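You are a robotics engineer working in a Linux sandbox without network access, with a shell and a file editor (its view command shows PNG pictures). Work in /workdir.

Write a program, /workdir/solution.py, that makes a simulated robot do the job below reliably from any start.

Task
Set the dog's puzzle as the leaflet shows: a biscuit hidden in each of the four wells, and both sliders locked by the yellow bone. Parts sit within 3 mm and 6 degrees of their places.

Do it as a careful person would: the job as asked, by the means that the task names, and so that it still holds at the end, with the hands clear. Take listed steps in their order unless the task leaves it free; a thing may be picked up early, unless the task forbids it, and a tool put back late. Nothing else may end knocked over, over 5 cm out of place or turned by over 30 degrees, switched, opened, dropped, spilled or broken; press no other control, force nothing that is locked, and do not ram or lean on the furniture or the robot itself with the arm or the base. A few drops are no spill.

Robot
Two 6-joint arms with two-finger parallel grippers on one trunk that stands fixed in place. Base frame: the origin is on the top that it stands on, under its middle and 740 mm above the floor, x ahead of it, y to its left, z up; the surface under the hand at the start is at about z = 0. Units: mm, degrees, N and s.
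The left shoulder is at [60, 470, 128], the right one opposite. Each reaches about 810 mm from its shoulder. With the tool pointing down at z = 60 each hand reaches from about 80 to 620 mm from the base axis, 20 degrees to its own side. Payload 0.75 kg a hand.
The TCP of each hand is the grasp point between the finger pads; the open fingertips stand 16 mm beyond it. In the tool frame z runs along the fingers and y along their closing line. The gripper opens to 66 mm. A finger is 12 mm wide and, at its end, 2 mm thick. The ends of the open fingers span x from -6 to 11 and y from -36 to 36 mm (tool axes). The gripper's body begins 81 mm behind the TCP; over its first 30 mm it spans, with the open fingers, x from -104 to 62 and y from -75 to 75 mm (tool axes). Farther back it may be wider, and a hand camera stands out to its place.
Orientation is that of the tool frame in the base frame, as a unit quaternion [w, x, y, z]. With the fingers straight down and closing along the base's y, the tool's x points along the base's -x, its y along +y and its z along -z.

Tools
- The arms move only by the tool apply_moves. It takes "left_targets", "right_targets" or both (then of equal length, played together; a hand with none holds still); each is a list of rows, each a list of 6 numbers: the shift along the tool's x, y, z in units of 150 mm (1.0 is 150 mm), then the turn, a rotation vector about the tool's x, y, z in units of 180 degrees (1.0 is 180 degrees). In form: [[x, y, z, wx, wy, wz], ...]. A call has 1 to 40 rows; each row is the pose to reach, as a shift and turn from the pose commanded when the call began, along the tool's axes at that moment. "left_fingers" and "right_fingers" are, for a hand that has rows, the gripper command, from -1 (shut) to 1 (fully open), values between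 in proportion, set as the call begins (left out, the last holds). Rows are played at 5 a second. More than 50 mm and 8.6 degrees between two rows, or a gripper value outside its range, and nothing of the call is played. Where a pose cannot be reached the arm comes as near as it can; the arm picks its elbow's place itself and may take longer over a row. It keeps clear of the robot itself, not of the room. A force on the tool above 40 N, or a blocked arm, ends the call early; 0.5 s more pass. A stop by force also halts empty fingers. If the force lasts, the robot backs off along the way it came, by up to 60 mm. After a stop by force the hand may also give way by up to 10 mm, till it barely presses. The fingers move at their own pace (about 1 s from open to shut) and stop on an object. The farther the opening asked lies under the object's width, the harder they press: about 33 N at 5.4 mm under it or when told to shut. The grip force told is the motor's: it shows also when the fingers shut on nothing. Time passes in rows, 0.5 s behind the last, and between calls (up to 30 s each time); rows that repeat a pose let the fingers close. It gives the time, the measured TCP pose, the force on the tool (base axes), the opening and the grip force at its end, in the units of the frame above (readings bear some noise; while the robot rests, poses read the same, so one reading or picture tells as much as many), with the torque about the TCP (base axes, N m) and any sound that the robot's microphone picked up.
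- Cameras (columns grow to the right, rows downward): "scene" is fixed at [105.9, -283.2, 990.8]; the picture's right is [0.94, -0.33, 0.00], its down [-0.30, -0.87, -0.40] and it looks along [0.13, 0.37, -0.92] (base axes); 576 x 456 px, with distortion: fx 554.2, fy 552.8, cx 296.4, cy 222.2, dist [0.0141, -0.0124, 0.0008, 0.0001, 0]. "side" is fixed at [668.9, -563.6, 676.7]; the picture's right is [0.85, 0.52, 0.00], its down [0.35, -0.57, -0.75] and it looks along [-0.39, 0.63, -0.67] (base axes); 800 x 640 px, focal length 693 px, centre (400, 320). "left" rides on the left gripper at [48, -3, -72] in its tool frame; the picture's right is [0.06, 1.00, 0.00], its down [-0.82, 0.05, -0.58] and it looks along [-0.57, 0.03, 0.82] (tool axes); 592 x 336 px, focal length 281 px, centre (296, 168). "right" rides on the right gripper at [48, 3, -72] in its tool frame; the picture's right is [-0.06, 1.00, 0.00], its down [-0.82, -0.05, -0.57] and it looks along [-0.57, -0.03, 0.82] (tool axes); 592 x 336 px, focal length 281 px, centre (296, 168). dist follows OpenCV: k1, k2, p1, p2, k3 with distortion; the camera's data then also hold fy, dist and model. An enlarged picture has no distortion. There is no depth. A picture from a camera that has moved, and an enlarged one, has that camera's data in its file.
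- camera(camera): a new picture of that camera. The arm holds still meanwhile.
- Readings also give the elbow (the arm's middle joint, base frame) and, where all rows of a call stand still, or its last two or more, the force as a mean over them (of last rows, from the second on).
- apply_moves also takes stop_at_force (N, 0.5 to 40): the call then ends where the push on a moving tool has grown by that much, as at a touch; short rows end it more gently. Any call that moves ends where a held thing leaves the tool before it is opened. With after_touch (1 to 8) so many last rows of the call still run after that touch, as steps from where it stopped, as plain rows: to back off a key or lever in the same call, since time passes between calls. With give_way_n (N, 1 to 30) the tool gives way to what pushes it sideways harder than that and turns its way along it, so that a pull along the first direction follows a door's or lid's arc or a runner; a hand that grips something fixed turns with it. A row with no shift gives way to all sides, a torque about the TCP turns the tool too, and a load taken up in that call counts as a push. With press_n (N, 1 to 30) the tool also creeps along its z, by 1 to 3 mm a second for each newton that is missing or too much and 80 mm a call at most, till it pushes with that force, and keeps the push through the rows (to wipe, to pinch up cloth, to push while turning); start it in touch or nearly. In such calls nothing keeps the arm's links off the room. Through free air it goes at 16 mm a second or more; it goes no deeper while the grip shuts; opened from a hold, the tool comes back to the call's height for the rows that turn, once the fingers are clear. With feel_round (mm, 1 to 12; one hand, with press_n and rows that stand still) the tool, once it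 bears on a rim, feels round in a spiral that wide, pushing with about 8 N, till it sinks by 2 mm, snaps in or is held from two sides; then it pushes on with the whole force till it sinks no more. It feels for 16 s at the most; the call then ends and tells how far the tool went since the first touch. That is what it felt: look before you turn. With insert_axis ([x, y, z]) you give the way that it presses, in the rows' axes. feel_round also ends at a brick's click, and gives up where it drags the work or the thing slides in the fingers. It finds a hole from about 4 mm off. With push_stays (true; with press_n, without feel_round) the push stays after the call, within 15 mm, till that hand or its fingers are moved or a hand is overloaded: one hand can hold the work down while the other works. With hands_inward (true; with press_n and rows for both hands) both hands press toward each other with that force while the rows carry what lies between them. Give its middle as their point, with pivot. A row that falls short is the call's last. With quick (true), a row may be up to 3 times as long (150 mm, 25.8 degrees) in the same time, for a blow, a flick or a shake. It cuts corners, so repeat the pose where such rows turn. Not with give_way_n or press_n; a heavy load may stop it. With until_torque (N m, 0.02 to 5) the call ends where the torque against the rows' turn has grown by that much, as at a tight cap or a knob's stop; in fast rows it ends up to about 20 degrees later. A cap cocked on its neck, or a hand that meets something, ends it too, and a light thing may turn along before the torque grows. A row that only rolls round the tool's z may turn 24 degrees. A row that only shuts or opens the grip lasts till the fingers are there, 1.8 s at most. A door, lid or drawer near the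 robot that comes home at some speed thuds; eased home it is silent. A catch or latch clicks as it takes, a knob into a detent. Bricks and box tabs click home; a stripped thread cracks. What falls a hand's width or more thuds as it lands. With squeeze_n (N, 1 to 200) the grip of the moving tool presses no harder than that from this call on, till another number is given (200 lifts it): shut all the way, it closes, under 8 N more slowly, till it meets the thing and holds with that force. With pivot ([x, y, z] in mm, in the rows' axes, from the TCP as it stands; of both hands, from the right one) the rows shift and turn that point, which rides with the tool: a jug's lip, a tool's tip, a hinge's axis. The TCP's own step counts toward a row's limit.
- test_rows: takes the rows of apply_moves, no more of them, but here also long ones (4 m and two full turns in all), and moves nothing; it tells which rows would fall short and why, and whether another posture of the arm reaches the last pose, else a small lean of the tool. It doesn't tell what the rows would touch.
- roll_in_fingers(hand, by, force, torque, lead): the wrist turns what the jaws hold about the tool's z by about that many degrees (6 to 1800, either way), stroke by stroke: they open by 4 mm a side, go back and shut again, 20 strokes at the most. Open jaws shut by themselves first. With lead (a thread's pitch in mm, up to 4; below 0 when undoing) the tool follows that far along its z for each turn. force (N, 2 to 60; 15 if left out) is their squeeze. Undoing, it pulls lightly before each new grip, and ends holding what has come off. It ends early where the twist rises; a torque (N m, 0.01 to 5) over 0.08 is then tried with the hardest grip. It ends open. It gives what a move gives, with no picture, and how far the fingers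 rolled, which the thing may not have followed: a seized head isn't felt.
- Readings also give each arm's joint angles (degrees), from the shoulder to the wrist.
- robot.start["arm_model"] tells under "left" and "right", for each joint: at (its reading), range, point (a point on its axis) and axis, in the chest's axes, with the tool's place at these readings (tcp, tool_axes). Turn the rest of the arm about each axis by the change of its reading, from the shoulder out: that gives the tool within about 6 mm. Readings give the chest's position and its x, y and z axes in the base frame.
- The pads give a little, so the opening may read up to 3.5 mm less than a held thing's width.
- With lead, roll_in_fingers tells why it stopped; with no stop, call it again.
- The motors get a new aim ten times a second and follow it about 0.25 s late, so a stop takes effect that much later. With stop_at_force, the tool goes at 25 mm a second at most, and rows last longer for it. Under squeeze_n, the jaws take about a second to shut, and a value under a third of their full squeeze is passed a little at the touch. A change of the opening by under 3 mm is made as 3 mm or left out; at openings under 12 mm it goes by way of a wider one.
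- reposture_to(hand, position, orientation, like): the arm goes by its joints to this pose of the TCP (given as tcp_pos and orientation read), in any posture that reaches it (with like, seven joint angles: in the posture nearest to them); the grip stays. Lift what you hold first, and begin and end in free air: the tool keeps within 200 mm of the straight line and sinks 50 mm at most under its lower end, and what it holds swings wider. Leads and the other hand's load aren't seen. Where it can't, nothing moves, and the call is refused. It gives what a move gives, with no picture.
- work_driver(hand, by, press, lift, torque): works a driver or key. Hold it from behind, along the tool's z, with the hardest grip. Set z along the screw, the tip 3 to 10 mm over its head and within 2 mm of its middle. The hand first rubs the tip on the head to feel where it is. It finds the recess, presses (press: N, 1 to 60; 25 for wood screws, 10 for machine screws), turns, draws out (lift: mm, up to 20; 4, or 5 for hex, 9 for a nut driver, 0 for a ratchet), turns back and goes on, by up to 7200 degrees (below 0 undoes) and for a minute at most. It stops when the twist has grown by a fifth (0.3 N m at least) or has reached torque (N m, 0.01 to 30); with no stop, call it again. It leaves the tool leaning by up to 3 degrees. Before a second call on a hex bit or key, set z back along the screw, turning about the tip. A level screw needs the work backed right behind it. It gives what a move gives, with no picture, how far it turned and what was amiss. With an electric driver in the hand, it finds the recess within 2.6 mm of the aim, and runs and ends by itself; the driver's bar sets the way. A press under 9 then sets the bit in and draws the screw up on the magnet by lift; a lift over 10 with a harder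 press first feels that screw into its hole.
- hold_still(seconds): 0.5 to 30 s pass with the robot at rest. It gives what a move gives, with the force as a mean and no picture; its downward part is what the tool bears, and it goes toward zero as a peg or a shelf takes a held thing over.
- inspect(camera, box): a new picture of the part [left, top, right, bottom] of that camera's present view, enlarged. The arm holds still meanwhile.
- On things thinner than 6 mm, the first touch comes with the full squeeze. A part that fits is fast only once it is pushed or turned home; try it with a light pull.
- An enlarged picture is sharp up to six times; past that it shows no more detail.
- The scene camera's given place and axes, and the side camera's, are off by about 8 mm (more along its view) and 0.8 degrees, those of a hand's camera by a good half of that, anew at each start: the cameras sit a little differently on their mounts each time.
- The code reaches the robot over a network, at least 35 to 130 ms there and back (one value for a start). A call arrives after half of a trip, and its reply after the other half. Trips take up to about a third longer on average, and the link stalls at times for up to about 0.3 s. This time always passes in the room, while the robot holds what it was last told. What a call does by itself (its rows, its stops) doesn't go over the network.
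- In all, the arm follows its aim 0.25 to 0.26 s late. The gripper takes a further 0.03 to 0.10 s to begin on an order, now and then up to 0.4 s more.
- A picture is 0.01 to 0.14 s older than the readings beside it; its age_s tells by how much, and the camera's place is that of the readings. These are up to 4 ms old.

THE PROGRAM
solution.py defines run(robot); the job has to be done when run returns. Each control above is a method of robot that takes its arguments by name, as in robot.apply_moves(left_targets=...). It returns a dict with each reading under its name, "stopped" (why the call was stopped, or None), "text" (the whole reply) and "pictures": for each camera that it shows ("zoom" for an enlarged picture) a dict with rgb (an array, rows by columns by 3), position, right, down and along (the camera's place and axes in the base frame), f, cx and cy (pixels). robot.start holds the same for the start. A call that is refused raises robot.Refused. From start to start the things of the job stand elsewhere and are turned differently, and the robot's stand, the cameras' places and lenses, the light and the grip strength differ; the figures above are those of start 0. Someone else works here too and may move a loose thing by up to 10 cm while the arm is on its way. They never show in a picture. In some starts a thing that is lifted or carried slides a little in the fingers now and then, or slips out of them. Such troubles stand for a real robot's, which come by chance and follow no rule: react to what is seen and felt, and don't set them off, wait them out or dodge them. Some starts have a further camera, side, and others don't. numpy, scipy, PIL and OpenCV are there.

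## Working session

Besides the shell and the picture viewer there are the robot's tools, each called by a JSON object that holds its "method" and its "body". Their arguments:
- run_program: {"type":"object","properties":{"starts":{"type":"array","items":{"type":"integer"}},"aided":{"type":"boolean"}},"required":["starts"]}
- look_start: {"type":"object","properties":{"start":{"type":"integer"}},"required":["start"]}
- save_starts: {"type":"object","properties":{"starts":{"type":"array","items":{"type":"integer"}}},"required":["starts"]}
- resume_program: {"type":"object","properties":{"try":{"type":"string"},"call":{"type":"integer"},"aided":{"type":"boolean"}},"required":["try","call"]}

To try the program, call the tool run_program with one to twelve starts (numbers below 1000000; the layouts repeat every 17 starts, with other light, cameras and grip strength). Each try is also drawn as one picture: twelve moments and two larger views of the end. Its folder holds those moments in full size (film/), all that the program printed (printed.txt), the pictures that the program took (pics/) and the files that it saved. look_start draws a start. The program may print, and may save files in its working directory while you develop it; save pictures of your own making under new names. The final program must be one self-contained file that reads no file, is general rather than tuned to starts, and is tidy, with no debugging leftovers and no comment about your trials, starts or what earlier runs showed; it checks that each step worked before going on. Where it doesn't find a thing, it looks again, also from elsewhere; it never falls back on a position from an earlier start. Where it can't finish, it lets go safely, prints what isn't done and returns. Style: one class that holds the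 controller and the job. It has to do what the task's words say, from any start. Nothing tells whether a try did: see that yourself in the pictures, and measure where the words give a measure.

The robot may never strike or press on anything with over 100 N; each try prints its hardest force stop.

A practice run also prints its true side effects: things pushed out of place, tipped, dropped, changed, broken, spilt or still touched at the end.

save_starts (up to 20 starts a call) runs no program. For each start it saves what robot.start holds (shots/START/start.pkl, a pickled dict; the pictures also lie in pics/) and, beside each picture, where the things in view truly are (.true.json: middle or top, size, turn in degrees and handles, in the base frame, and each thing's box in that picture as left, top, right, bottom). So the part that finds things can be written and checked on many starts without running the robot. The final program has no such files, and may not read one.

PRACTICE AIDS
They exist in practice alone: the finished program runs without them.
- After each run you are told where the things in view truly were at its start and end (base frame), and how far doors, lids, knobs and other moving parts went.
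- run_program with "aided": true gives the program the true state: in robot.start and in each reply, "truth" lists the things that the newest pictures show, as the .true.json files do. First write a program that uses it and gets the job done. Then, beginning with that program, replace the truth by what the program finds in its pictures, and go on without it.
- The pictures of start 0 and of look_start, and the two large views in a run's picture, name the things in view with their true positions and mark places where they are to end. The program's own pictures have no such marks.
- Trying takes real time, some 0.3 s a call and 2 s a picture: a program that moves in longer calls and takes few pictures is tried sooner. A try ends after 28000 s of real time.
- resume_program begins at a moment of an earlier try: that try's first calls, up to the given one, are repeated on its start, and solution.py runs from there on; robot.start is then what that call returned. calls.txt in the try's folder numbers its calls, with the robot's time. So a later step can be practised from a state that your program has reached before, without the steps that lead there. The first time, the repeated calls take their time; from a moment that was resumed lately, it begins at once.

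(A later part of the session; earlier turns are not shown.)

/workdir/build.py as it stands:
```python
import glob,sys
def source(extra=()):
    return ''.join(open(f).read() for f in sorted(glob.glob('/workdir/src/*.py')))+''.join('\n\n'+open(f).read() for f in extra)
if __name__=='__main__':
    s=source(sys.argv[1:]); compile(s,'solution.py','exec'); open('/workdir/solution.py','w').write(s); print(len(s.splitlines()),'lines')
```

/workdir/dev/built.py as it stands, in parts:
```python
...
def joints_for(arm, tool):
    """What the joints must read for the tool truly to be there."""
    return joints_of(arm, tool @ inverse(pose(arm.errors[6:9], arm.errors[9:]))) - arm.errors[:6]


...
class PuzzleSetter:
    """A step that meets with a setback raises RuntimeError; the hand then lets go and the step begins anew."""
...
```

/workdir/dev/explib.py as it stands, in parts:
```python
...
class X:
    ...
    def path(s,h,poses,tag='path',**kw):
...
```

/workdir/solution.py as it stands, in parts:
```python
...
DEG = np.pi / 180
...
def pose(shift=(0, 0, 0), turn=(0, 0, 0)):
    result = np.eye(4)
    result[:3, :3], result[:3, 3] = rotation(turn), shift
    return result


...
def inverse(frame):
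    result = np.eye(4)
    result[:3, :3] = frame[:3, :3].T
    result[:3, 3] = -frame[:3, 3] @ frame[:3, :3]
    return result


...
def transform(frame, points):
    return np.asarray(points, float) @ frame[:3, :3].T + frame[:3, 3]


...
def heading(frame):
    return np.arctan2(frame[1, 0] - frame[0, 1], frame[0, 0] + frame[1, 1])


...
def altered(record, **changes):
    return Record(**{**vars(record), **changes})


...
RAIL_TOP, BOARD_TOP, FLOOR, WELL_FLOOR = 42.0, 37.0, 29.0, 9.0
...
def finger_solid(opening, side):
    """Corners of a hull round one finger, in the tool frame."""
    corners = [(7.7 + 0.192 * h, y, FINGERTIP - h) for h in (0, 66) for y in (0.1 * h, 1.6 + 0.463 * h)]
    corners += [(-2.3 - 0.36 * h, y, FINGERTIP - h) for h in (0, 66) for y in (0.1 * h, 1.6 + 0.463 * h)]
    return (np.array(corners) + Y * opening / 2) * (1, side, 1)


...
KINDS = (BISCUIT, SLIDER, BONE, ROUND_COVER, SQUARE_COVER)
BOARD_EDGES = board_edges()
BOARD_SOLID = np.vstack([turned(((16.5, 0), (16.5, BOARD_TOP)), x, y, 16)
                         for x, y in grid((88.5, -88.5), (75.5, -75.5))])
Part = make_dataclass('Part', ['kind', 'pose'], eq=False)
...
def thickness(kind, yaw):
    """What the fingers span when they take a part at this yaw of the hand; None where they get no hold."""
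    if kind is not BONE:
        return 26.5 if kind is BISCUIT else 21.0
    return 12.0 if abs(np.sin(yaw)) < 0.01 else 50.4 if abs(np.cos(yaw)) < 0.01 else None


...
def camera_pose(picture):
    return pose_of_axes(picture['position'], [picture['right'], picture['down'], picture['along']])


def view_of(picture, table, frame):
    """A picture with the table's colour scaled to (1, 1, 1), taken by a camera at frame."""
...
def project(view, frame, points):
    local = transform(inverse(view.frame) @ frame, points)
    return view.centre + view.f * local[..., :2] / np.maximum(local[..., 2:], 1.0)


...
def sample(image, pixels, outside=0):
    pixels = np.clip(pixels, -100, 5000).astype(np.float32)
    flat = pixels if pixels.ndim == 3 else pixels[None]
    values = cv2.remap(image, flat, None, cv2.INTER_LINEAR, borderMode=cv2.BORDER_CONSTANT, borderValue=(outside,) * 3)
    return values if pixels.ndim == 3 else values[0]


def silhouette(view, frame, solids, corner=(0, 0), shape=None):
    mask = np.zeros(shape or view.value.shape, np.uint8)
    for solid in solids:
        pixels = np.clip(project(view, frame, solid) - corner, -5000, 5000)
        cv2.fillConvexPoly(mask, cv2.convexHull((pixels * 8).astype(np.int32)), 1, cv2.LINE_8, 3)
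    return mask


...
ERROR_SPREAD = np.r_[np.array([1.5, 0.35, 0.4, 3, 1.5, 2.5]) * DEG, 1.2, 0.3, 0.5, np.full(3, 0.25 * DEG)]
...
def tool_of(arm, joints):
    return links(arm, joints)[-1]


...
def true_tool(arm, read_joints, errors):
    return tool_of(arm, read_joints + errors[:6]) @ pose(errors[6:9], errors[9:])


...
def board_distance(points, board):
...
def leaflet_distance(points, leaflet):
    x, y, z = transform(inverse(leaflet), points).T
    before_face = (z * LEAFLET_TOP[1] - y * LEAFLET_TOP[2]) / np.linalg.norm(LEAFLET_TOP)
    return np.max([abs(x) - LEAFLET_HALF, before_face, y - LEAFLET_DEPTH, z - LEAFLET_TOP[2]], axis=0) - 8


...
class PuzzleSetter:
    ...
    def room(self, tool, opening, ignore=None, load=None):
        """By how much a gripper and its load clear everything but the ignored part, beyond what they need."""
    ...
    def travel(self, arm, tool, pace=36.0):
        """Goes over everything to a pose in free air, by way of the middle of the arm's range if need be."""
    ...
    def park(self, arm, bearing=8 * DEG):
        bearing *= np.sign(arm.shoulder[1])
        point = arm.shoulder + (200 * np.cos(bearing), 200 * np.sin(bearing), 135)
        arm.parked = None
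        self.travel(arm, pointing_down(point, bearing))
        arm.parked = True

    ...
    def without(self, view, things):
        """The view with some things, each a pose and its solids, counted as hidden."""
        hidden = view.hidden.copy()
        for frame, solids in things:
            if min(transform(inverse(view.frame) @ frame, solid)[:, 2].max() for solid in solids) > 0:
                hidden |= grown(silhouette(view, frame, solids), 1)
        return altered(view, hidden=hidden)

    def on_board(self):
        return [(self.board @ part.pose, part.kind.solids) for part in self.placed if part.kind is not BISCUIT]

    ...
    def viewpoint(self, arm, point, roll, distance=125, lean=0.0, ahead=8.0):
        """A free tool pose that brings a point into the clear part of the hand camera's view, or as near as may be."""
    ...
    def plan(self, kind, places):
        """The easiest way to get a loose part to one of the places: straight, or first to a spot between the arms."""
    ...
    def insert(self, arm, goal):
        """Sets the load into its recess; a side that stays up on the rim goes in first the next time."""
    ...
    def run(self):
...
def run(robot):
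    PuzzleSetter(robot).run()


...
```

```bash
cd /workdir/dev && cat t_stub.py; echo -----; cat built.py; echo ----; cat ../src/d_arm.py; sed -n 150,200p ../src/b_shapes.py
```

```text
from ov import *
def stub(l,skip=None):
    s=PuzzleSetter.__new__(PuzzleSetter); s.board=l['board']; s.loose=[Part(KIND[n],p) for n,p in l['loose']]
    s.places=[Record(part=Part(KIND[n],p),kind=KIND[n]) for n,p in l['placed']]; return s
-----
"""Sets the dog's puzzle: four biscuits, two sliders, the bone and both covers.

Poses are 4 x 4 matrices, lengths are in mm and angles in radians.
"""
from contextlib import suppress
from dataclasses import make_dataclass
from itertools import chain
from types import SimpleNamespace as Record

import cv2
import numpy as np

DEG = np.pi / 180
X, Y, Z = np.eye(3)


# ---------------------------------------------------------------- poses

def rotation(vector):
    return cv2.Rodrigues(np.asarray(vector, float))[0]


def rotation_vector(matrix):
    skew = np.array([matrix[2, 1] - matrix[1, 2], matrix[0, 2] - matrix[2, 0], matrix[1, 0] - matrix[0, 1]]) / 2
    sine, cosine = np.linalg.norm(skew), (matrix[0, 0] + matrix[1, 1] + matrix[2, 2] - 1) / 2
    if sine < 1e-4:
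        return skew if cosine > 0 else cv2.Rodrigues(np.array(matrix[:3, :3]))[0].ravel()
    return skew * np.arctan2(sine, cosine) / sine


def pose(shift=(0, 0, 0), turn=(0, 0, 0)):
    result = np.eye(4)
    result[:3, :3], result[:3, 3] = rotation(turn), shift
    return result


def pose_of_axes(position, axes):
    u, _, v = np.linalg.svd(np.array(axes, float).T)
    result = pose(position)
    result[:3, :3] = u @ v
    return result


def pose_of_quaternion(position, quaternion):
    vector = np.array(quaternion[1:], float)
    sine = max(np.linalg.norm(vector), 1e-9)
    return pose(position, vector / sine * 2 * np.arctan2(sine, quaternion[0]))


def quaternion_of(frame):
    turn = rotation_vector(frame)
    half = np.linalg.norm(turn) / 2
    return np.r_[np.cos(half), np.sin(half) * unit(turn)]


def inverse(frame):
    result = np.eye(4)
    result[:3, :3] = frame[:3, :3].T
    result[:3, 3] = -frame[:3, 3] @ frame[:3, :3]
    return result


def difference(start, end):
    """Shift and turn from one pose to another, in the axes of the first."""
    step = inverse(start) @ end
    return np.r_[step[:3, 3], rotation_vector(step)]


def apart(one, other):
    """The level distance between two poses."""
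    return np.linalg.norm(one[:2, 3] - other[:2, 3])


def near_enough(miss, flat, height):
    return np.hypot(miss[0], miss[1]) < flat and abs(miss[2]) < height and np.linalg.norm(miss[3:]) < 1.5 * DEG


def blend(start, end, share):
    step = difference(start, end) * share
    return start @ pose(step[:3], step[3:])


def transform(frame, points):
    return np.asarray(points, float) @ frame[:3, :3].T + frame[:3, 3]


def raised(frame, height):
    return pose(Z * height) @ frame


def heading(frame):
    return np.arctan2(frame[1, 0] - frame[0, 1], frame[0, 0] + frame[1, 1])


def tilt(frame):
    return np.arccos(np.clip(frame[2, 2], -1, 1))


def levelled(frame, height=0.0):
    return pose((frame[0, 3], frame[1, 3], height), Z * heading(frame))


def wrapped(angle, period=2 * np.pi):
    return (angle + period / 2) % period - period / 2


def unit(vectors):
    return vectors / np.maximum(np.linalg.norm(vectors, axis=-1, keepdims=True), 1e-9)


def grid(*axes):
    return np.stack(np.meshgrid(*axes, indexing='ij'), -1).reshape(-1, len(axes)).astype(float)


def altered(record, **changes):
    return Record(**{**vars(record), **changes})


# ---------------------------------------------------------------- shapes
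# The board's x runs along its channel, its y from the channel toward the paw print.

RAIL_TOP, BOARD_TOP, FLOOR, WELL_FLOOR = 42.0, 37.0, 29.0, 9.0
CHANNEL_Y, CHANNEL_END, SLIDER_X = -40.0, 82.5, 55.5
ROUND_AT, SQUARE_AT = (-52.0, 46.0), (52.0, 46.0)
WELLS = ((-SLIDER_X, CHANNEL_Y), (SLIDER_X, CHANNEL_Y), ROUND_AT, SQUARE_AT)
WELL_RADIUS = 17.0
FINGERTIP = 16.0


def board_height(x, y):
    """Height of the bare board over points of its own frame; 0 beside it."""
    along, across = abs(x), abs(y - CHANNEL_Y)
    height = BOARD_TOP * (np.hypot(np.maximum(along - 88.5, 0), np.maximum(abs(y) - 75.5, 0)) < 16.5)
    height[(along < CHANNEL_END) & (across < 26)] = FLOOR
    height[np.hypot(x - ROUND_AT[0], y - ROUND_AT[1]) < 26] = FLOOR
    height[np.maximum(abs(x - SQUARE_AT[0]), abs(y - SQUARE_AT[1])) < 24] = FLOOR
    height[np.minimum(np.hypot(along - SLIDER_X, across),
                      np.hypot(along - SQUARE_AT[0], y - SQUARE_AT[1])) < WELL_RADIUS] = WELL_FLOOR
    height[(along > 29.2) & (along < 89.8) & (across > 20.3) & (across < 35.7)] = RAIL_TOP
    return height


def line_edge(start, end, bright, spacing=3.0, polar=1):
    """Rows of point, tangent, way to the brighter side, and whether that side is sure."""
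    start, end = np.array(start, float), np.array(end, float)
    count = max(2, int(np.linalg.norm(end - start) / spacing))
    share = 0.04 + 0.92 * (np.arange(count)[:, None] + 0.5) / count
    return np.c_[start + (end - start) * share, np.tile(np.r_[unit(end - start), bright, polar], (count, 1))]


def oval_edge(centre, a, b, count, outward=1, polar=1, first=0.0, span=2 * np.pi):
    angle = first + span * (np.arange(count) + 0.5) / count
    cos, sin, zero = np.cos(angle), np.sin(angle), np.zeros(count)
    return np.c_[np.c_[a * cos, b * sin, zero] + centre, unit(np.c_[-a * sin, b * cos, zero]),
                 outward * unit(np.c_[b * cos, a * sin, zero]), zero + polar]


def board_edges():
    top, paw, rail = BOARD_TOP, BOARD_TOP + 0.4, RAIL_TOP - 0.2
    sx, sy = SQUARE_AT
    edges = [oval_edge((*ROUND_AT, top), 25.9, 25.9, 60), oval_edge((0, 40.2, paw), 7.5, 6.6, 18)]
    edges += [oval_edge((*well, FLOOR), WELL_RADIUS, WELL_RADIUS, 36) for well in WELLS]
    for s in (1, -1):
        edges += [line_edge((-88.5, 92 * s, top), (88.5, 92 * s, top), -s * Y, 4),
                  line_edge((105 * s, -75.5, top), (105 * s, 75.5, top), -s * X, 4),
                  line_edge((-29, CHANNEL_Y + 26 * s, top), (29, CHANNEL_Y + 26 * s, top), s * Y, 2),
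                  line_edge((CHANNEL_END * s, -60, top), (CHANNEL_END * s, -20, top), s * X),
                  line_edge((sx - 24, sy + 24 * s, top), (sx + 24, sy + 24 * s, top), s * Y, 2.5),
                  line_edge((sx + 24 * s, sy - 24, top), (sx + 24 * s, sy + 24, top), s * X, 2.5),
                  oval_edge((11.05 * s, 47.7, paw), 3, 3.85, 10), oval_edge((3.95 * s, 55.25, paw), 3, 3.85, 10)]
        for t in (1, -1):
            inner, outer = CHANNEL_Y + 20.2 * t, CHANNEL_Y + 35.8 * t
            corner, first = (88.5 * s, 75.5 * t, top), np.arctan2(t, s) - np.pi / 4
            edges += [oval_edge(corner, 16.5, 16.5, 5, -1, 1, first, np.pi / 2),
                      line_edge((29.2 * s, inner, rail), (89.8 * s, inner, rail), t * Y, 4, 0),
                      line_edge((29.2 * s, outer, rail), (89.8 * s, outer, rail), t * Y, 4, 0),
                      line_edge((29.2 * s, inner, rail), (29.2 * s, outer, rail), -s * X, 4, 0),
                      line_edge((89.8 * s, inner, rail), (89.8 * s, outer, rail), s * X, 4, 0)]
            edges += [oval_edge((x * s, CHANNEL_Y + 31 * t, RAIL_TOP + 0.3), 2.85, 2.85, 8, 1, 0) for x in (38, 81)]
    return np.vstack(edges)


def finger_edges(opening):
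    """The outline of both fingers as the hand's camera sees it, in the tool frame."""
    edges = []
    for s in (1, -1):
        near, far = np.array([7.7, s * opening / 2, FINGERTIP]), np.array([-2.25, s * opening / 2, FINGERTIP])
        back = near + 1.6 * s * Y
        edges += [line_edge(near, far, -s * Y, 1), line_edge(near, back, X + Z, 1),
                  line_edge(back, back + 22 * np.array([0.192, 0.463 * s, -1]), X + s * Y, 1),
                  line_edge(far, far + 50 * np.array([-0.36, 0.1 * s, -1]), -s * Y, 2)]
    return np.vstack(edges)


def finger_solid(opening, side):
    """Corners of a hull round one finger, in the tool frame."""
    corners = [(7.7 + 0.192 * h, y, FINGERTIP - h) for h in (0, 66) for y in (0.1 * h, 1.6 + 0.463 * h)]
    corners += [(-2.3 - 0.36 * h, y, FINGERTIP - h) for h in (0, 66) for y in (0.1 * h, 1.6 + 0.463 * h)]
    return (np.array(corners) + Y * opening / 2) * (1, side, 1)


def block(half_x, half_y, low, high, bevel):
    corners = grid((1, -1), (1, -1), (1, -1))[:, None]
    ways = np.array([X, Y, Z, unit(X + Y), unit(X + Z), unit(Y + Z)])
    half = np.array([half_x, half_y, (high - low) / 2])
    return (corners * (half - bevel + bevel * ways)).reshape(-1, 3) + Z * (low + high) / 2


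def turned(profile, x=0.0, y=0.0, count=36):
    angle = np.arange(count) * 2 * np.pi / count
    return np.vstack([np.c_[x + r * np.cos(angle), y + r * np.sin(angle), np.full(count, z)] for r, z in profile])


def knob(foot):
    head = ((8.7, 14.6), (10, 15.1), (10.5, 16.4), (10.5, 20.2), (10, 21.4), (8.7, 21.9))
    return [turned(((9, foot), (9, foot + 16)), count=24), turned([(r, foot + z) for r, z in head], count=24)]


def bone_solids():
    posts = [turned(((6.2, 14), (6.2, 32), (4.1, 34)), x, y, 16) for x, y in grid((19, -19), (5.25, -5.25))]
    return [block(28, 25, 0, 14, 1.3), block(16, 6, 14, 34, 2.2)] + posts


# solids: convex pieces; posts: (radius, height) of cylinders round it; period: the turn that looks the same (0: any);
# tips, hold: heights of the fingertips and of the pads' touch in the grip; squeeze: the grip's force in N;
# hue, palest: its range of hues and least saturation; tint: the mix of colours that shows it best.
BISCUIT = Record(name='biscuit', count=4, height=15.5, radius=13.5, period=0, tips=5.5, hold=8.5, squeeze=6,
                 solids=[turned(((11.6, 0), (12.8, 1.3), (13.35, 5.5), (13.35, 9.8), (12.8, 14), (11.6, 15.3)))],
                 posts=((13.5, 16),), hue=(17, 35), palest=0.3, tint=(1, 0, -1))
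SLIDER = Record(name='slider', count=2, height=35, radius=36, period=np.pi, tips=20, hold=30, squeeze=200,
                solids=[block(26, 25, 0, 6.9, 1), block(26, 17.9, 6.9, 12.9, 1)] + knob(13),
                posts=((35, 13), (11, 35)), hue=(195, 240), palest=0.2, tint=(-1, 0, 1))
BONE = Record(name='bone', count=1, height=34, radius=37.5, period=np.pi, tips=20, hold=26, squeeze=200,
              solids=bone_solids(), posts=((36, 14), (26, 34)), hue=(37, 62), palest=0.3, tint=(0, 1, -1))
ROUND_COVER = Record(name='round cover', count=1, height=52, radius=25, period=0, tips=37, hold=47, squeeze=200,
                     solids=[turned(((25, 0), (25, 11.7), (16.2, 29.8)), count=48)] + knob(29.8),
                     posts=((25, 20), (20, 30), (11, 52)), hue=(-14, 11), palest=0.22, tint=(1, -1, 0))
SQUARE_COVER = Record(name='square cover', count=1, height=40, radius=32.5, period=np.pi / 2, tips=25, hold=35,
                      squeeze=200, solids=[block(23, 23, 0, 17.9, 1.2)] + knob(17.9),
                      posts=((31, 18), (11, 40)), hue=(90, 155), palest=0.14, tint=(-1, 1, 0))
KINDS = (BISCUIT, SLIDER, BONE, ROUND_COVER, SQUARE_COVER)
BOARD_EDGES = board_edges()
BOARD_SOLID = np.vstack([turned(((16.5, 0), (16.5, BOARD_TOP)), x, y, 16)
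                         for x, y in grid((88.5, -88.5), (75.5, -75.5))])
Part = make_dataclass('Part', ['kind', 'pose'], eq=False)
Place = make_dataclass('Place', ['kind', 'name', 'rest', 'entry', 'part', 'nudges'], eq=False)

# The leaflet's frame lies in the middle of its lower edge, with y pointing to its back.
LEAFLET_HALF, LEAFLET_DEPTH, LEAFLET_TOP = 210.0, 193.0, np.array([0.0, 148.0, 263.0])
LEAFLET_SOLID = np.array([X * s * LEAFLET_HALF + corner for s in (1, -1)
                          for corner in (0 * Y, LEAFLET_TOP, Y * LEAFLET_DEPTH)])


def leaflet_places():
    """The places in the board's frame, in the leaflet's order; a part is put in at entry and ends at rest."""
    def place(kind, name, rest, entry=None):
        return Place(kind, name, pose(rest), pose(entry or rest), None, 0)

    gap = (0, CHANNEL_Y, FLOOR)
    names = ('first slider', 'second slider', 'round cover', 'square cover')
    return [*(place(BISCUIT, f'biscuit under the {name}', (*at, WELL_FLOOR), (*at, FLOOR + 2))
              for name, at in zip(names, WELLS)),
            *(place(SLIDER, name, (*at, FLOOR), gap) for name, at in zip(names[:2], WELLS)),
            place(BONE, 'bone', gap),
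            place(ROUND_COVER, names[2], (*ROUND_AT, FLOOR)),
            place(SQUARE_COVER, names[3], (*SQUARE_AT, FLOOR))]


def thickness(kind, yaw):
    """What the fingers span when they take a part at this yaw of the hand; None where they get no hold."""
    if kind is not BONE:
        return 26.5 if kind is BISCUIT else 21.0
    return 12.0 if abs(np.sin(yaw)) < 0.01 else 50.4 if abs(np.cos(yaw)) < 0.01 else None


# ---------------------------------------------------------------- pictures

def table_colour(picture):
    rgb = picture['rgb'].astype(np.float32)
    _, saturation, value = cv2.split(cv2.cvtColor(rgb / 255, cv2.COLOR_RGB2HSV))
    grey = (saturation < 0.3) & (value > 0.3) & (value < 0.75)
    return np.median(rgb[grey], 0) if grey.sum() > 500 else np.full(3, 135.0, np.float32)


def camera_pose(picture):
    return pose_of_axes(picture['position'], [picture['right'], picture['down'], picture['along']])


def view_of(picture, table, frame):
    """A picture with the table's colour scaled to (1, 1, 1), taken by a camera at frame."""
    rgb = cv2.GaussianBlur(picture['rgb'].astype(np.float32), (0, 0), 0.7) / table
    hue, saturation, value = cv2.split(cv2.cvtColor(rgb, cv2.COLOR_RGB2HSV))
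    return Record(rgb=rgb, hue=np.where(hue > 300, hue - 360, hue), saturation=saturation, value=value, frame=frame,
                  f=picture['f'], centre=np.array([picture['cx'], picture['cy']]) - 0.5,
                  hidden=np.zeros(value.shape, np.uint8))


def project(view, frame, points):
    local = transform(inverse(view.frame) @ frame, points)
    return view.centre + view.f * local[..., :2] / np.maximum(local[..., 2:], 1.0)


def on_plane(view, pixel, height):
    ray = view.frame[:3, :3] @ np.r_[(pixel - view.centre) / view.f, 1]
    return view.frame[:3, 3] + ray * (height - view.frame[2, 3]) / min(ray[2], -0.05)


def sample(image, pixels, outside=0):
    pixels = np.clip(pixels, -100, 5000).astype(np.float32)
    flat = pixels if pixels.ndim == 3 else pixels[None]
    values = cv2.remap(image, flat, None, cv2.INTER_LINEAR, borderMode=cv2.BORDER_CONSTANT, borderValue=(outside,) * 3)
    return values if pixels.ndim == 3 else values[0]


def silhouette(view, frame, solids, corner=(0, 0), shape=None):
    mask = np.zeros(shape or view.value.shape, np.uint8)
    for solid in solids:
        pixels = np.clip(project(view, frame, solid) - corner, -5000, 5000)
        cv2.fillConvexPoly(mask, cv2.convexHull((pixels * 8).astype(np.int32)), 1, cv2.LINE_8, 3)
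    return mask


def grown(mask, pixels):
    return cv2.dilate(mask.astype(np.uint8), cv2.getStructuringElement(cv2.MORPH_ELLIPSE, (2 * pixels + 1,) * 2))


def robot_pixels(view):
    """Broad dark and grey patches, and what is known to be hidden."""
< truncated lines 334-1646 >
...    self.travel(arm, self.board @ raised(start, 26) @ grip, 14)
        self.settle(arm, self.board @ raised(start, 24) @ grip, 2, 4)
        self.glide(arm, self.board @ start @ grip, 7)
        self.settle(arm, self.board @ start @ grip, 2.5, 2.5)
        for share in (0.4, 0.7, 1):
            before, tool = self.board, self.board @ blend(start, end, share) @ grip
            self.glide(arm, tool, 6)
            seen = self.track_board(arm, self.look(arm), search=False)
            if not seen or apart(before, self.board) > 4 or apart(arm.tool, tool) > 6:
                break
        else:
            self.settle(arm, self.board @ end @ grip, 1.8, 4)
        self.glide(arm, pose(self.board[:3, :3] @ (-5 * way, 0, 12)) @ arm.tool, 7)
        self.inspect(arm, place, place.rest)
        if not done(place):
            raise RuntimeError(f'the {place.name} has stopped short')

    def bring(self, places):
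        """Takes a loose part to one of some places of its kind, or at least nearer."""
        kind = places[0].kind
        plan = self.plan(kind, places)
        arm, place = plan.arm, plan.place
        self.pick(plan)
        if place is None:
            self.set_down(arm, plan.spot)
            return
        goal = self.carry(arm, place.entry)
        if kind is BISCUIT:
            self.lower_biscuit(arm, goal)
        else:
            self.insert(arm, goal)
        self.let_go(arm, 7 if kind is BISCUIT else 12)
        self.inspect(arm, place, place.rest if kind is BISCUIT else place.entry)

    # ------------------------------------------------------------ the job

    def take_step(self, place):
        kind = place.kind
        if kind is BISCUIT and place.part:
            self.centre(place)
        elif place.part:
            place.part.pose = self.confirm(place, place.part.pose)
            if not done(place) and self.ready_to_hide(place):
                self.push(place)
        elif self.missing(kind):
            self.survey()
            if self.missing(kind):
                self.search(kind)
        elif kind is BISCUIT:
            self.bring([other for other in self.undone() if other.kind is BISCUIT and not other.part])
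        elif kind is SLIDER or self.ready_to_hide(place):
            self.bring([place])

    def review(self):
        """Looks once more at the parts that lie on top; one that no view shows in its place is not done."""
        for place in self.places:
            if place.kind is not BISCUIT and place.kind is not SLIDER:
                self.confirm(place, place.rest)

    def free_hands(self):
        """After a setback: stands any load on the table, opens the fingers and lifts them clear."""
        for arm in self.arms:
            if arm.held:
                self.set_fingers(arm, 0, arm.held.kind.squeeze)
                arm.held = arm.held if arm.opening > arm.held.span - 6 else None
            if not arm.held and not arm.parked:
                self.set_fingers(arm, min(arm.opening + 8, FULL_OPENING))
            self.rise(arm, CRUISE)
            if arm.halted:
                self.restate_aim(arm)
            if arm.held:
                spots = self.spots([arm], arm.held.kind)
                self.set_down(arm, spots[self.setbacks % len(spots)])
                self.rise(arm, CRUISE)

    def attempt(self, step, *arguments):
        """Runs a step from free hands; tells whether it went through."""
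        try:
            if self.shaken:
                self.free_hands()
            self.shaken = False
            step(*arguments)
        except Exception as setback:
            print(f'Setback: {setback}')
            self.setbacks += PATIENCE // 2 if isinstance(setback, LookupError) else 1
            self.shaken = True
        return not self.shaken

    def run(self):
        while self.setbacks < PATIENCE and not self.attempt(self.prepare):
            pass
        most = 0
        while self.setbacks < PATIENCE:
            undone = self.undone()
            if len(self.places) - len(undone) > most:
                most, self.setbacks = len(self.places) - len(undone), 0
            if undone:
                self.attempt(self.take_step, undone[0])
            elif self.attempt(self.review):
                break
        for arm in self.arms * 3:
            if not arm.parked:
                self.attempt(self.park, arm)
        undone = ', '.join(place.name for place in self.undone())
        print(f'Not done: {undone}.' if undone else 'The puzzle is set.')


def done(place):
    """Whether a place has its part; the oftener a biscuit was nudged, the farther off the middle it may lie."""
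    if place.part is None:
        return False
    if place.kind is SLIDER:
        return abs(place.part.pose[0, 3]) > SLIDER_X - 1
    return place.kind is not BISCUIT or apart(place.part.pose, place.rest) < 1.5 + 0.1 * place.nudges ** 2


def convincing(fit, share):
    """Whether a part's fit lies on enough edges, or else covers the part's colour closely."""
    return fit.share >= share and max(fit.match, fit.hug) > 0.7 or fit.share > 0.35 and fit.match > 0.86


def standing(part):
    """Whether a loose part stands upright on the table."""
    return tilt(part.pose) < 4 * DEG and part.pose[2, 3] < 12


def grip_pose(kind, yaw, lean):
    """The tool's pose in the frame of a part that it takes."""
    return pointing_down(Z * kind.hold, yaw, lean) @ pose((-1.7, 0, kind.hold - kind.tips - FINGERTIP))


def paired(arm, part, pick, place, put):
    """The best grip for taking a part and putting it down, turned in any way that suits the place."""
    shifts = range(0, len(YAWS), round(part.kind.period / YAWS[1]) if place and part.kind.period else 1)
    costs = np.array([pick + np.roll(put, -shift, axis=0) for shift in shifts])
    _, i, j = np.unravel_index(costs.argmin(), costs.shape)
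    return Record(arm=arm, part=part, place=place, yaw=YAWS[i], lean=LEANS[j], cost=costs.min())


def run(robot):
    PuzzleSetter(robot).run()
----


# ---------------------------------------------------------------- the arms

JOINTS = [0, 1, 3, 4, 5, 6]
AXES = np.array([-Z, Y, Y, -X, Y, -X])
FLANGE = pose(turn=Y * np.pi / 2)
FULL_OPENING = 66.0
STIFFNESS = np.array([43, 265, 227, 10.4, 37, 10.4]) * 1000
# How far a joint's aim leads the joint while it turns backward and forward, and the least turn worth asking for.
USUAL_LEAD = np.array([[-0.12, -2.1, -0.45, -0.15, -1.15, -0.2], [0.12, 0.4, 0.9, 0.15, -0.55, 0.2]]) * DEG
LEAST_TURN = np.array([0.05, 0.25, 0.12, 0.15, 0.12, 0.3]) * DEG
# Spread of the errors in an arm's readings: one offset for each joint, then a shift and a turn of the tool.
ERROR_SPREAD = np.r_[np.array([1.5, 0.35, 0.4, 3, 1.5, 2.5]) * DEG, 1.2, 0.3, 0.5, np.full(3, 0.25 * DEG)]


def arm_of(start, side):
    model = start['arm_model'][side]
    points = np.array(model['point'])[JOINTS] + start['chest position']
    at, shoulder = np.array(model['at'])[JOINTS] * DEG, points[1]
    upper, fore, outward = points[2] - shoulder, points[4] - points[2], np.cross(model['axis'][1], Z)
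    rise, slope = np.arctan2(upper[2], upper @ outward), np.arctan2(fore[2], fore @ outward)
    return Record(side=side, shoulder=shoulder, upper=np.linalg.norm(upper), fore=np.linalg.norm(fore),
                  hand=np.linalg.norm(np.array(model['tcp']) + start['chest position'] - points[4]),
                  zero=np.array([0, -rise - at[1], rise - slope - at[2], 0, 0, 0]),
                  limits=np.array([model['range'][i] for i in JOINTS]).T * DEG, errors=np.zeros(12),
                  lead=USUAL_LEAD.copy(), held=None, parked=False, halted=False)


def links(arm, joints):
    frames = [pose(arm.shoulder)]
    for length, axis, angle in zip((0, 0, arm.upper, arm.fore, 0, 0), AXES, joints + arm.zero):
        frames.append(frames[-1] @ pose(X * length, axis * angle))
    return frames[1:] + [frames[-1] @ pose(X * arm.hand) @ FLANGE]


def tool_of(arm, joints):
    return links(arm, joints)[-1]


def stretch(arm, tool):
    return np.linalg.norm(tool[:3, 3] - arm.hand * tool[:3, 2] - arm.shoulder) / (arm.upper + arm.fore)


def joints_of(arm, tool):
    """Joint angles for a tool pose, elbow up; the arm comes out straight where the pose is too far."""
    x, y, z = tool[:3, 3] - arm.hand * tool[:3, 2] - arm.shoulder
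    span, bearing, pitch = np.sqrt(x * x + y * y + z * z), np.arctan2(y, x), np.arctan2(z, np.hypot(x, y))
    rise, slope = (pitch + s * np.arccos(np.clip((a * a + span * span - b * b) / (2 * a * span), -1, 1))
                   for s, a, b in ((1, arm.upper, arm.fore), (-1, arm.fore, arm.upper)))
    wrist = rotation(Y * slope) @ rotation(-Z * bearing) @ tool[:3, :3] @ FLANGE[:3, :3].T
    return np.array([-bearing, -rise, rise - slope, -np.arctan2(wrist[1, 0], -wrist[2, 0]),
                     np.arccos(np.clip(wrist[0, 0], -1, 1)), -np.arctan2(wrist[0, 1], wrist[0, 2])]) - arm.zero


def true_tool(arm, read_joints, errors):
    return tool_of(arm, read_joints + errors[:6]) @ pose(errors[6:9], errors[9:])


def joints_for(arm, tool):
    """What the joints must read for the tool truly to be there."""
    return joints_of(arm, tool @ inverse(pose(arm.errors[6:9], arm.errors[9:]))) - arm.errors[:6]


def jacobian_of(arm, joints, point):
    frames = np.array(links(arm, joints + arm.errors[:6])[:6])
    axes = np.einsum('nij,nj->ni', frames[:, :3, :3], AXES)
    return np.vstack([np.cross(axes, point - frames[:, :3, 3]).T, axes.T])


def within_reach(arm, tool, joints):
    room = np.minimum(joints - arm.limits[0], arm.limits[1] - joints).min()
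    return stretch(arm, tool) < 0.975 and room > 7 * DEG and joints[4] > 15 * DEG


def drawn_in(arm, tool):
    """The pose itself, or the nearest one toward the shoulder that the arm reaches."""
    while stretch(arm, tool) > 0.975:
        tool = pose(3 * unit(arm.shoulder + arm.hand * tool[:3, 2] - tool[:3, 3])) @ tool
    return tool


def pointing_down(point, yaw, lean=0.0):
    """A tool pose whose fingers lean toward yaw, with the camera on the other side."""
    return pose(point, Z * yaw) @ pose(turn=Y * (np.pi - lean))


def course(arm, start, end, pace):
    """Joint angles along a straight line of the tool, pace mm a row at most, easing in and out."""
    first, last = tool_of(arm, start)[:3, 3], tool_of(arm, end)[:3, 3]
    length = max(np.linalg.norm(last - first), 260 * abs(end - start).max())
    count = max(2, int(np.ceil(1.3 * length / pace)))
    path = []
    for share in np.arange(1, count) / count:
        share -= 0.3 * np.sin(2 * np.pi * share) / (2 * np.pi)
        joints = start + (end - start) * share
        tool, point = tool_of(arm, joints), first + (last - first) * share
        swing = wrapped(np.angle(complex(*(point - arm.shoulder)[:2]) / complex(*(tool[:3, 3] - arm.shoulder)[:2])))
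        tool = pose(turn=Z * swing) @ tool
        tool[:3, 3] = point
        path.append(joints + wrapped(joints_of(arm, tool) - joints))
    return path + [end]


def short_steps(arm, start, end):
    """Joint angles that lead to end in steps no longer than a row may be."""
    gap, middle = difference(tool_of(arm, start), tool_of(arm, end)), (start + end) / 2
    if np.linalg.norm(gap[:3]) < 48 and np.linalg.norm(gap[3:]) < 8.3 * DEG:
        return [end]
    return short_steps(arm, start, middle) + short_steps(arm, middle, end)


def calibrated(arms, sightings, board):
    """Both arms' reading errors and the board's pose that best explain the sightings (arm, joints, fit in the tool)."""
    def solve(moved_at):
        spread = np.r_[ERROR_SPREAD, ERROR_SPREAD, 40, 40, 5 * DEG, 60, 60, 20 * DEG]

        def board_of(values, index):
            x, y, yaw = values[24:27] + values[27:] * (index >= moved_at)
            return board @ pose((x, y, 0), Z * yaw)

        def misses(values):
            rows = [values / spread]
            for index, (arm, joints, fit) in enumerate(sightings):
                errors = values[:12] if arm is arms[0] else values[12:24]
                miss = difference(true_tool(arm, joints, errors) @ fit.pose, board_of(values, index))
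                noise = 2 * fit.doubt + np.diag(np.square(spread_of(0.4, 0.4, 0.1, 0.12)))
                rows.append(np.linalg.solve(np.linalg.cholesky(noise), miss))
            return np.concatenate(rows)

        values = np.zeros(len(spread))
        for _ in range(4):
            now = misses(values)
            slopes = np.array([(misses(values + step) - now) * 1000 for step in np.diag(spread) / 1000]).T
            values -= spread * np.linalg.lstsq(slopes, now, rcond=None)[0]
        return np.square(misses(values)).sum(), values, board_of(values, len(sightings) - 1)

    best = solve(len(sightings))
    if best[0] > 15 * len(sightings):
        best = min([best] + [solve(index) for index in range(1, len(sightings))], key=lambda result: result[0])
    return best[1][:24].reshape(2, 12), best[2]


# ---------------------------------------------------------------- room to move

NEARBY = np.vstack([0 * Z, turned(((1.5, 0), (3, 0), (4.5, 0)), count=8)])


def hand_points(opening):
    """Points on the gripper in the tool frame, each with the room that it needs."""
    fingers = [(x, s * (opening / 2 + y), FINGERTIP - h, 2 + 0.08 * h) for s in (1, -1) for h in (0, 6, 12, 25, 45, 66)
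               for x in (7.7 + 0.192 * h, -2.3 - 0.36 * h) for y in (0.1 * h, 1.6 + 0.463 * h)]
    body = np.vstack([grid((-35, 15, 62), (-75, -38, 0, 38, 75), (-81, -140), (10,)),
                      grid((-112, -72), (-24, 0, 24), (-84, -135), (10,)), [(0, 0, -200, 55)]])
    return np.vstack([fingers, body])


OPEN_HAND = hand_points(FULL_OPENING)


def post_distance(points, posts):
    """Distance of each point from the nearest of some upright cylinders (x, y, radius, height)."""
    posts = np.array(posts)
    beside = np.linalg.norm(points[:, None, :2] - posts[:, :2], axis=2) - posts[:, 2]
    return np.maximum(beside, points[:, None, 2] - posts[:, 3]).min(1)


def board_distance(points, board):
    x, y, z = transform(inverse(board), points).T
    distance = np.maximum(np.maximum(abs(x) - 105, abs(y) - 92), z - RAIL_TOP)
    near = distance < 6
    if near.any():
        dx, dy, _ = NEARBY.T
        over = z[near, None] - board_height(x[near, None] + dx, y[near, None] + dy)
        distance[near] = np.minimum(np.maximum(np.hypot(dx, dy), over).min(1), 6)
    return distance


def leaflet_distance(points, leaflet):
    x, y, z = transform(inverse(leaflet), points).T
    before_face = (z * LEAFLET_TOP[1] - y * LEAFLET_TOP[2]) / np.linalg.norm(LEAFLET_TOP)
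    return np.max([abs(x) - LEAFLET_HALF, before_face, y - LEAFLET_DEPTH, z - LEAFLET_TOP[2]], axis=0) - 8

def thickness(kind, yaw):
    """What the fingers span when they take a part at this yaw of the hand; None where they get no hold."""
    if kind is not BONE:
        return 26.5 if kind is BISCUIT else 21.0
    return 12.0 if abs(np.sin(yaw)) < 0.01 else 50.4 if abs(np.cos(yaw)) < 0.01 else None
```

```bash
cd /workdir && python3 build.py && ls shots | tr '\n' ' ' && cat > dev/t_dry.py <<'E'
import sys,pickle,glob,io,contextlib,collections,time,traceback
sys.path.insert(0,'/workdir')
from solution import *
import solution as S
STARTS=[pickle.load(open(f,'rb')) for f in sorted(glob.glob('/workdir/shots/*/start.pkl'))[:17]]
def layout(rng,arms):
    while True:
        board=pose((rng.uniform(190,390),rng.uniform(-150,240),0),Z*rng.uniform(-np.pi,np.pi))
        if board_distance(np.zeros((1,3)),board)[0]<85: continue
        if rng.random()<.75: leaf=pose((rng.uniform(410,590),rng.uniform(-190,190),0),Z*(-90+rng.uniform(-20,20))*DEG)
        else: leaf=pose((-85,rng.uniform(-30,30),0),Z*(90+rng.uniform(-5,5))*DEG)
        if leaflet_distance(transform(board,BOARD_SOLID),leaf).min()<65: continue
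        parts=[]
        for kind in KINDS:
            for _ in range(kind.count):
                for _ in range(300):
                    p=np.array([[rng.uniform(-35,510),rng.uniform(-430,400),0]])
                    d=min(np.linalg.norm(p[0,:2]-a.shoulder[:2]) for a in arms)
                    if not 160<d<635 or np.linalg.norm(p)<max(114,80+kind.radius) or np.linalg.norm(p)>640: continue
                    if board_distance(p,board)[0]<kind.radius+25 or board_distance(p,board)[0]<50: continue
                    if leaflet_distance(p,leaf)[0]<kind.radius+35: continue
                    if any(np.linalg.norm(p[0,:2]-q.pose[:2,3])<max(54,kind.radius+q.kind.radius+22) for q in parts): continue
                    parts.append(Part(kind,pose(p[0],Z*rng.uniform(-np.pi,np.pi)))); break
        if len(parts)==9: return board,leaf,parts
class Dry(PuzzleSetter):
    def __init__(s,seed):
        rng=np.random.default_rng(seed); st=STARTS[seed%len(STARTS)]
        super().__init__(Record(start=st)); s.rng=rng
        s.tb,s.tl,s.tp=layout(rng,s.arms); s.least=(99,''); s.log=[]; s.rows=0
        for a in s.arms:
            pic=st['pictures'][a.side]; a.mount=inverse(tool_of(a,a.joints))@camera_pose(pic)
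            a.blank=view_of({**pic,'rgb':np.full_like(pic['rgb'],135)},np.full(3,135.,np.float32),np.eye(4))
            a.errors=ERROR_SPREAD*rng.normal(size=12); a.tool=true_tool(a,a.joints,a.errors)
    def follow(s,arm,path,force=None):
        for j in path:
            if (j<arm.limits[0]).any() or (j>arm.limits[1]).any(): s.log.append('LIMIT'); break
        who=[f.name for f in traceback.extract_stack(limit=3)][-2]
        if who=='travel':
            r=min(s.room(true_tool(arm,j,arm.errors),arm.opening,load=arm.held) for j in path)
            s.least=min(s.least,(r,[f.name for f in traceback.extract_stack(limit=4)][-3]))
        s.rows+=len(path); arm.joints=np.array(path[-1]); arm.tool=true_tool(arm,arm.joints,arm.errors); arm.parked=False
    def set_fingers(s,arm,opening,squeeze=200):
        arm.opening=s.span if opening==0 and s.span else opening; arm.parked=False
    span=0
    def look(s,arm):
        v=altered(arm.blank,frame=arm.tool@arm.mount)
        v.hidden=silhouette(v,arm.tool,[finger_solid(arm.opening,side) for side in (1,-1)]); return v
    def track_board(s,arm,view,search=True):
        load=[(arm.tool@arm.held.grip,arm.held.kind.solids)] if arm.held else []
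        v=s.without(view,load+s.on_board()); n=(sample(v.hidden,project(v,s.board,BOARD_EDGES[:,:3]),1)==0).sum()
        if n<90 and search: s.log.append('FEW EDGES')
        return n>60
    def refit(s,view,part,reach):
        if sample(view.hidden,project(view,part.pose,[Z*part.kind.height/2]),2)[0]==2: s.log.append('PART OUT OF VIEW')
    def notice(s,view,close=True):
        return [p for p in s.loose if sample(view.hidden,project(view,p.pose,[Z*p.kind.height/2]),2)[0]!=2]
    def check_grip(s,arm,view): pass
    def sighted(s,view,place,frame):
        return frame if sample(view.hidden,project(view,s.board@frame,[Z*10]),2)[0]!=2 else None
    def pick(s,plan):
        s.span=thickness(plan.part.kind,plan.yaw)
        try: super().pick(plan); s.tp=[p for p in s.tp if p is not plan.part]
        finally: s.span=0
        if plan.place is None: s.log.append('relay')
    def set_down(s,arm,spot):
        super().set_down(arm,spot); s.tp.append(s.loose[-1])
    def survey(s,register=False):
        for a in s.arms:
            if not a.parked: s.park(a)
        s.board,s.leaflet,s.loose=s.tb,Record(pose=s.tl,score=1),list(s.tp)
    def search(s,kind): raise LookupError('search')
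    def prepare(s):
        for a in s.arms: s.park(a)
        s.survey()
        for a in s.arms:
            n=0
            for roll,distance,lean in ((-70,125,5),(0,170,18),(70,125,5),(0,110,-5),(-30,150,25)):
                if n>=3: break
                t=s.viewpoint(a,transform(s.board,BOARD_TOP*Z),roll*DEG,distance,lean*DEG,-15)
                if t is None: continue
                s.travel(a,t); v=s.look(a)
                n+=(sample(v.hidden,project(v,s.board,BOARD_EDGES[:,:3]),1)==0).sum()>190
            if n<3: s.log.append(f'{a.side} sightings {n}')
            if not n: raise RuntimeError('no sighting')
        s.survey()
def one(seed):
    d=Dry(seed); o=io.StringIO()
    with contextlib.redirect_stdout(o): d.run()
    return d,o.getvalue().splitlines()
if __name__=='__main__':
    for seed in range(int(sys.argv[1]),int(sys.argv[2])):
        t=time.time(); d,out=one(seed)
        print(seed,'OK ' if out[-1].startswith('The puzzle') else 'FAIL','board',np.round([*d.tb[:2,3],heading(d.tb)/DEG]).astype(int).tolist(),'least %.0f %s'%d.least,dict(collections.Counter(d.log)),dict(collections.Counter(x[9:] for x in out[:-1])),'%.0fs'%(time.time()-t),flush=True)
E
cd dev && timeout 500 python3 t_dry.py 0 6
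```

```text
1781 lines
0 1 10 11 12 13 14 15 16 2 3 4 5 6 7 8 9 0 OK  board [317, -45, -165] least 1 align {} {} 5s
1 OK  board [292, 221, -128] least 1 align {'relay': 3} {} 5s
2 OK  board [242, -34, 113] least 1 align {} {} 5s
3 OK  board [207, -58, 108] least 1 align {} {} 5s
4 OK  board [225, 190, 16] least 1 align {'relay': 1} {} 5s
5 OK  board [199, -131, 180] least 1 align {'relay': 1} {} 5s
```

```bash
cd /workdir/dev && export OMP_NUM_THREADS=1 OPENBLAS_NUM_THREADS=1 && (timeout 560 python3 t_dry.py 6 100 > dry_a.txt & timeout 560 python3 t_dry.py 100 195 > dry_b.txt; wait); cat dry_a.txt dry_b.txt | wc -l; cat dry_a.txt dry_b.txt | grep -v "OK .* \({}\|{'relay': [0-9]}\) {} " | cut -c1-330; cat dry_a.txt dry_b.txt | grep -o "least [-0-9]* [a-z_]*" | sort | uniq -c
```

```text
189
13 FAIL board [191, 205, 175] least 1 align {} {'the right hand finds no free way': 1, 'search': 2} 4s
42 OK  board [347, -100, -18] least 1 align {'FEW EDGES': 1} {} 4s
70 OK  board [266, 132, -64] least 1 align {'relay': 3} {'the left hand finds no free way': 6} 11s
71 OK  board [241, 56, 94] least 1 align {'FEW EDGES': 1} {} 6s
82 OK  board [390, 183, -102] least 1 align {'relay': 3} {'the left hand finds no free way': 1} 7s
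104 OK  board [273, 102, 117] least 1 align {'FEW EDGES': 1} {} 4s
114 OK  board [253, 239, 118] least 1 align {'relay': 4} {'the left hand finds no free way': 2} 8s
120 OK  board [265, 232, 52] least 1 align {'relay': 3} {'the left hand finds no free way': 1} 7s
136 OK  board [215, -123, -138] least 1 align {'FEW EDGES': 1} {} 4s
138 OK  board [305, 156, 22] least 1 align {'relay': 1, 'FEW EDGES': 1} {} 5s
165 OK  board [283, 75, 98] least 1 align {'FEW EDGES': 1} {} 5s
167 OK  board [213, 103, 27] least 1 align {'relay': 1} {'the left hand finds no free way': 1} 6s
172 OK  board [224, 210, 32] least 1 align {'relay': 4} {'the left hand finds no free way': 3} 8s
      2 least -0 align
      1 least -5 carry
      1 least -5 inspect
      1 least -7 pick
      1 least -9 inspect
      2 least 0 align
    180 least 1 align
      1 least 1 inspect
```

```bash
cd /workdir/dev && export OMP_NUM_THREADS=1 OPENBLAS_NUM_THREADS=1 && cat dry_a.txt dry_b.txt | grep "least -[1-9]" | cut -c1-200; cat > t_dry2.py <<'E'
from t_dry import *
old=PuzzleSetter.travel
def f(v): return np.round(v).astype(int).tolist()
def parts(s,tool,opening,load):
    out={}
    for n in ('body','board','leaflet','loose'):
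        keep=(s.body,s.board,s.leaflet,s.loose)
        if n!='body': s.body=[(9999,0,1,1)]
        if n!='leaflet': s.leaflet=None
        if n!='loose': s.loose=[]
        out[n]=round(s.room(tool,opening,load=load)); s.body,s.board,s.leaflet,s.loose=keep
    return out
def travel(s,arm,tool,pace=36.0):
    t0,j0,l0=arm.tool,arm.joints,s.least; who=[x.name for x in traceback.extract_stack(limit=3)][:2]
    def show(tag): print(tag,who,arm.side,arm.held and arm.held.kind.name,'from',f(t0[:3,3]),f(j0/DEG),parts(s,t0,arm.opening,arm.held),'\n     to',f(tool[:3,3]),f(joints_for(arm,tool)/DEG),parts(s,tool,arm.opening,arm.held),'leaf',f([*s.tl[:2,3],heading(s.tl)/DEG]),'sh',f(arm.shoulder),file=sys.stderr)
    try: old(s,arm,tool,pace)
    except RuntimeError: show('NOWAY'); raise
    if s.least[0]<min(l0[0],-2): show('TIGHT %.0f'%s.least[0])
PuzzleSetter.travel=travel
for seed in map(int,sys.argv[1:]): print('--',seed,file=sys.stderr); one(seed)
E
python3 t_dry2.py 13 70 82 114 120 167 172 $(cat dry_a.txt dry_b.txt | grep "least -[1-9]" | cut -d' ' -f1) 2>&1 | cut -c1-260 | awk '!seen[$0]++' | head -70
```

```text
16 OK  board [250, 69, -33] least -7 pick {} {} 5s
33 OK  board [193, 151, 109] least -5 inspect {'relay': 1} {} 6s
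126 OK  board [191, 217, -156] least -9 inspect {'relay': 2} {} 6s
171 OK  board [210, 146, 15] least -5 carry {'relay': 1} {} 5s
-- 13
NOWAY ['bring', 'carry'] right square cover from [166, -208, 41] [-88, 0, 135, 36, 55, -117] {'body': 10, 'board': 10, 'leaflet': 10, 'loose': 10} 
     to [118, 121, 118] [-87, 31, 71, 10, 51, -22] {'body': -14, 'board': 33, 'leaflet': 33, 'loose': 33} leaf [556, -159, -92] sh [60, -470, 128]
-- 70
NOWAY ['pick', 'pick'] left None from [258, 498, 263] [-9, -30, 111, 3, 96, 3] {'body': 104, 'board': 203, 'leaflet': 203, 'loose': 203} 
     to [83, -139, 91] [89, 42, 54, -4, 62, 23] {'body': 5, 'board': 84, 'leaflet': 84, 'loose': 56} leaf [-85, 14, 90] sh [60, 470, 128]
-- 82
NOWAY ['pick', 'pick'] left None from [322, 141, 107] [50, 16, 92, -1, 73, 39] {'body': 47, 'board': 47, 'leaflet': 47, 'loose': 47} 
     to [80, -144, 91] [88, 44, 50, -6, 67, 12] {'body': 6, 'board': 84, 'leaflet': 84, 'loose': 56} leaf [-85, -5, 94] sh [60, 470, 128]
-- 114
NOWAY ['pick', 'pick'] left None from [206, 229, 94] [59, -25, 146, 9, 29, -8] {'body': 33, 'board': 33, 'leaflet': 33, 'loose': 33} 
     to [80, -146, 93] [91, 37, 66, 0, 47, 8] {'body': -15, 'board': 85, 'leaflet': 85, 'loose': 54} leaf [580, -39, -90] sh [60, 470, 128]
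-- 120
NOWAY ['pick', 'pick'] left None from [277, 308, 107] [38, -11, 127, 5, 64, -119] {'body': 47, 'board': 47, 'leaflet': 47, 'loose': 47} 
     to [91, -147, 94] [90, 37, 66, -3, 48, 19] {'body': -8, 'board': 86, 'leaflet': 86, 'loose': 44} leaf [495, -59, -102] sh [60, 470, 128]
-- 167
NOWAY ['pick', 'pick'] left None from [258, 498, 263] [-7, -30, 112, 3, 100, 2] {'body': 104, 'board': 205, 'leaflet': 205, 'loose': 205} 
     to [95, -134, 91] [90, 41, 58, -3, 65, 21] {'body': 6, 'board': 56, 'leaflet': 56, 'loose': 56} leaf [553, -47, -95] sh [60, 470, 128]
-- 172
NOWAY ['pick', 'pick'] left None from [182, 137, 136] [68, 2, 106, 2, 75, 101] {'body': 54, 'board': 54, 'leaflet': 54, 'loose': 54} 
     to [91, -132, 101] [88, 41, 54, -7, 69, 27] {'body': 2, 'board': 93, 'leaflet': 93, 'loose': 46} leaf [496, -49, -93] sh [60, 470, 128]
-- 16
TIGHT -7 ['pick', 'pick'] left None from [258, 498, 263] [-7, -30, 111, 0, 99, -1] {'body': 104, 'board': 226, 'leaflet': 226, 'loose': 226} 
     to [142, -115, 93] [84, 30, 76, -7, 45, 13] {'body': -7, 'board': 62, 'leaflet': 62, 'loose': 57} leaf [479, 102, -93] sh [60, 470, 128]
-- 33
TIGHT -5 ['bring', 'inspect'] right None from [130, 181, 86] [-84, 48, 46, 7, 60, -27] {'body': 24, 'board': 24, 'leaflet': 24, 'loose': 24} 
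     to [112, 142, 93] [-86, 38, 64, 9, 53, -32] {'body': -5, 'board': 31, 'leaflet': 31, 'loose': 31} leaf [505, -26, -94] sh [60, -470, 128]
-- 126
TIGHT -3 ['bring', 'carry'] right biscuit from [349, -158, 21] [-44, 12, 124, -29, 15, 48] {'body': 10, 'board': 10, 'leaflet': 10, 'loose': 10} 
     to [148, 116, 111] [-85, 31, 73, 13, 46, -19] {'body': -3, 'board': 47, 'leaflet': 47, 'loose': 47} leaf [-85, -23, 86] sh [60, -470, 128]
TIGHT -9 ['bring', 'inspect'] right None from [160, 150, 86] [-84, 40, 62, 12, 47, -17] {'body': 24, 'board': 24, 'leaflet': 24, 'loose': 24} 
     to [145, 110, 93] [-86, 30, 77, 14, 42, -20] {'body': -9, 'board': 31, 'leaflet': 31, 'loose': 31} leaf [-85, -23, 86] sh [60, -470, 128]
-- 171
TIGHT -5 ['bring', 'carry'] right round cover from [-23, -187, 53] [-111, -15, 148, 18, 16, -26] {'body': 10, 'board': 10, 'leaflet': 10, 'loose': 10} 
     to [135, 128, 127] [-85, 32, 67, 6, 49, -11] {'body': -5, 'board': 11, 'leaflet': 11, 'loose': 11} leaf [558, 19, -94] sh [60, -470, 128]
```

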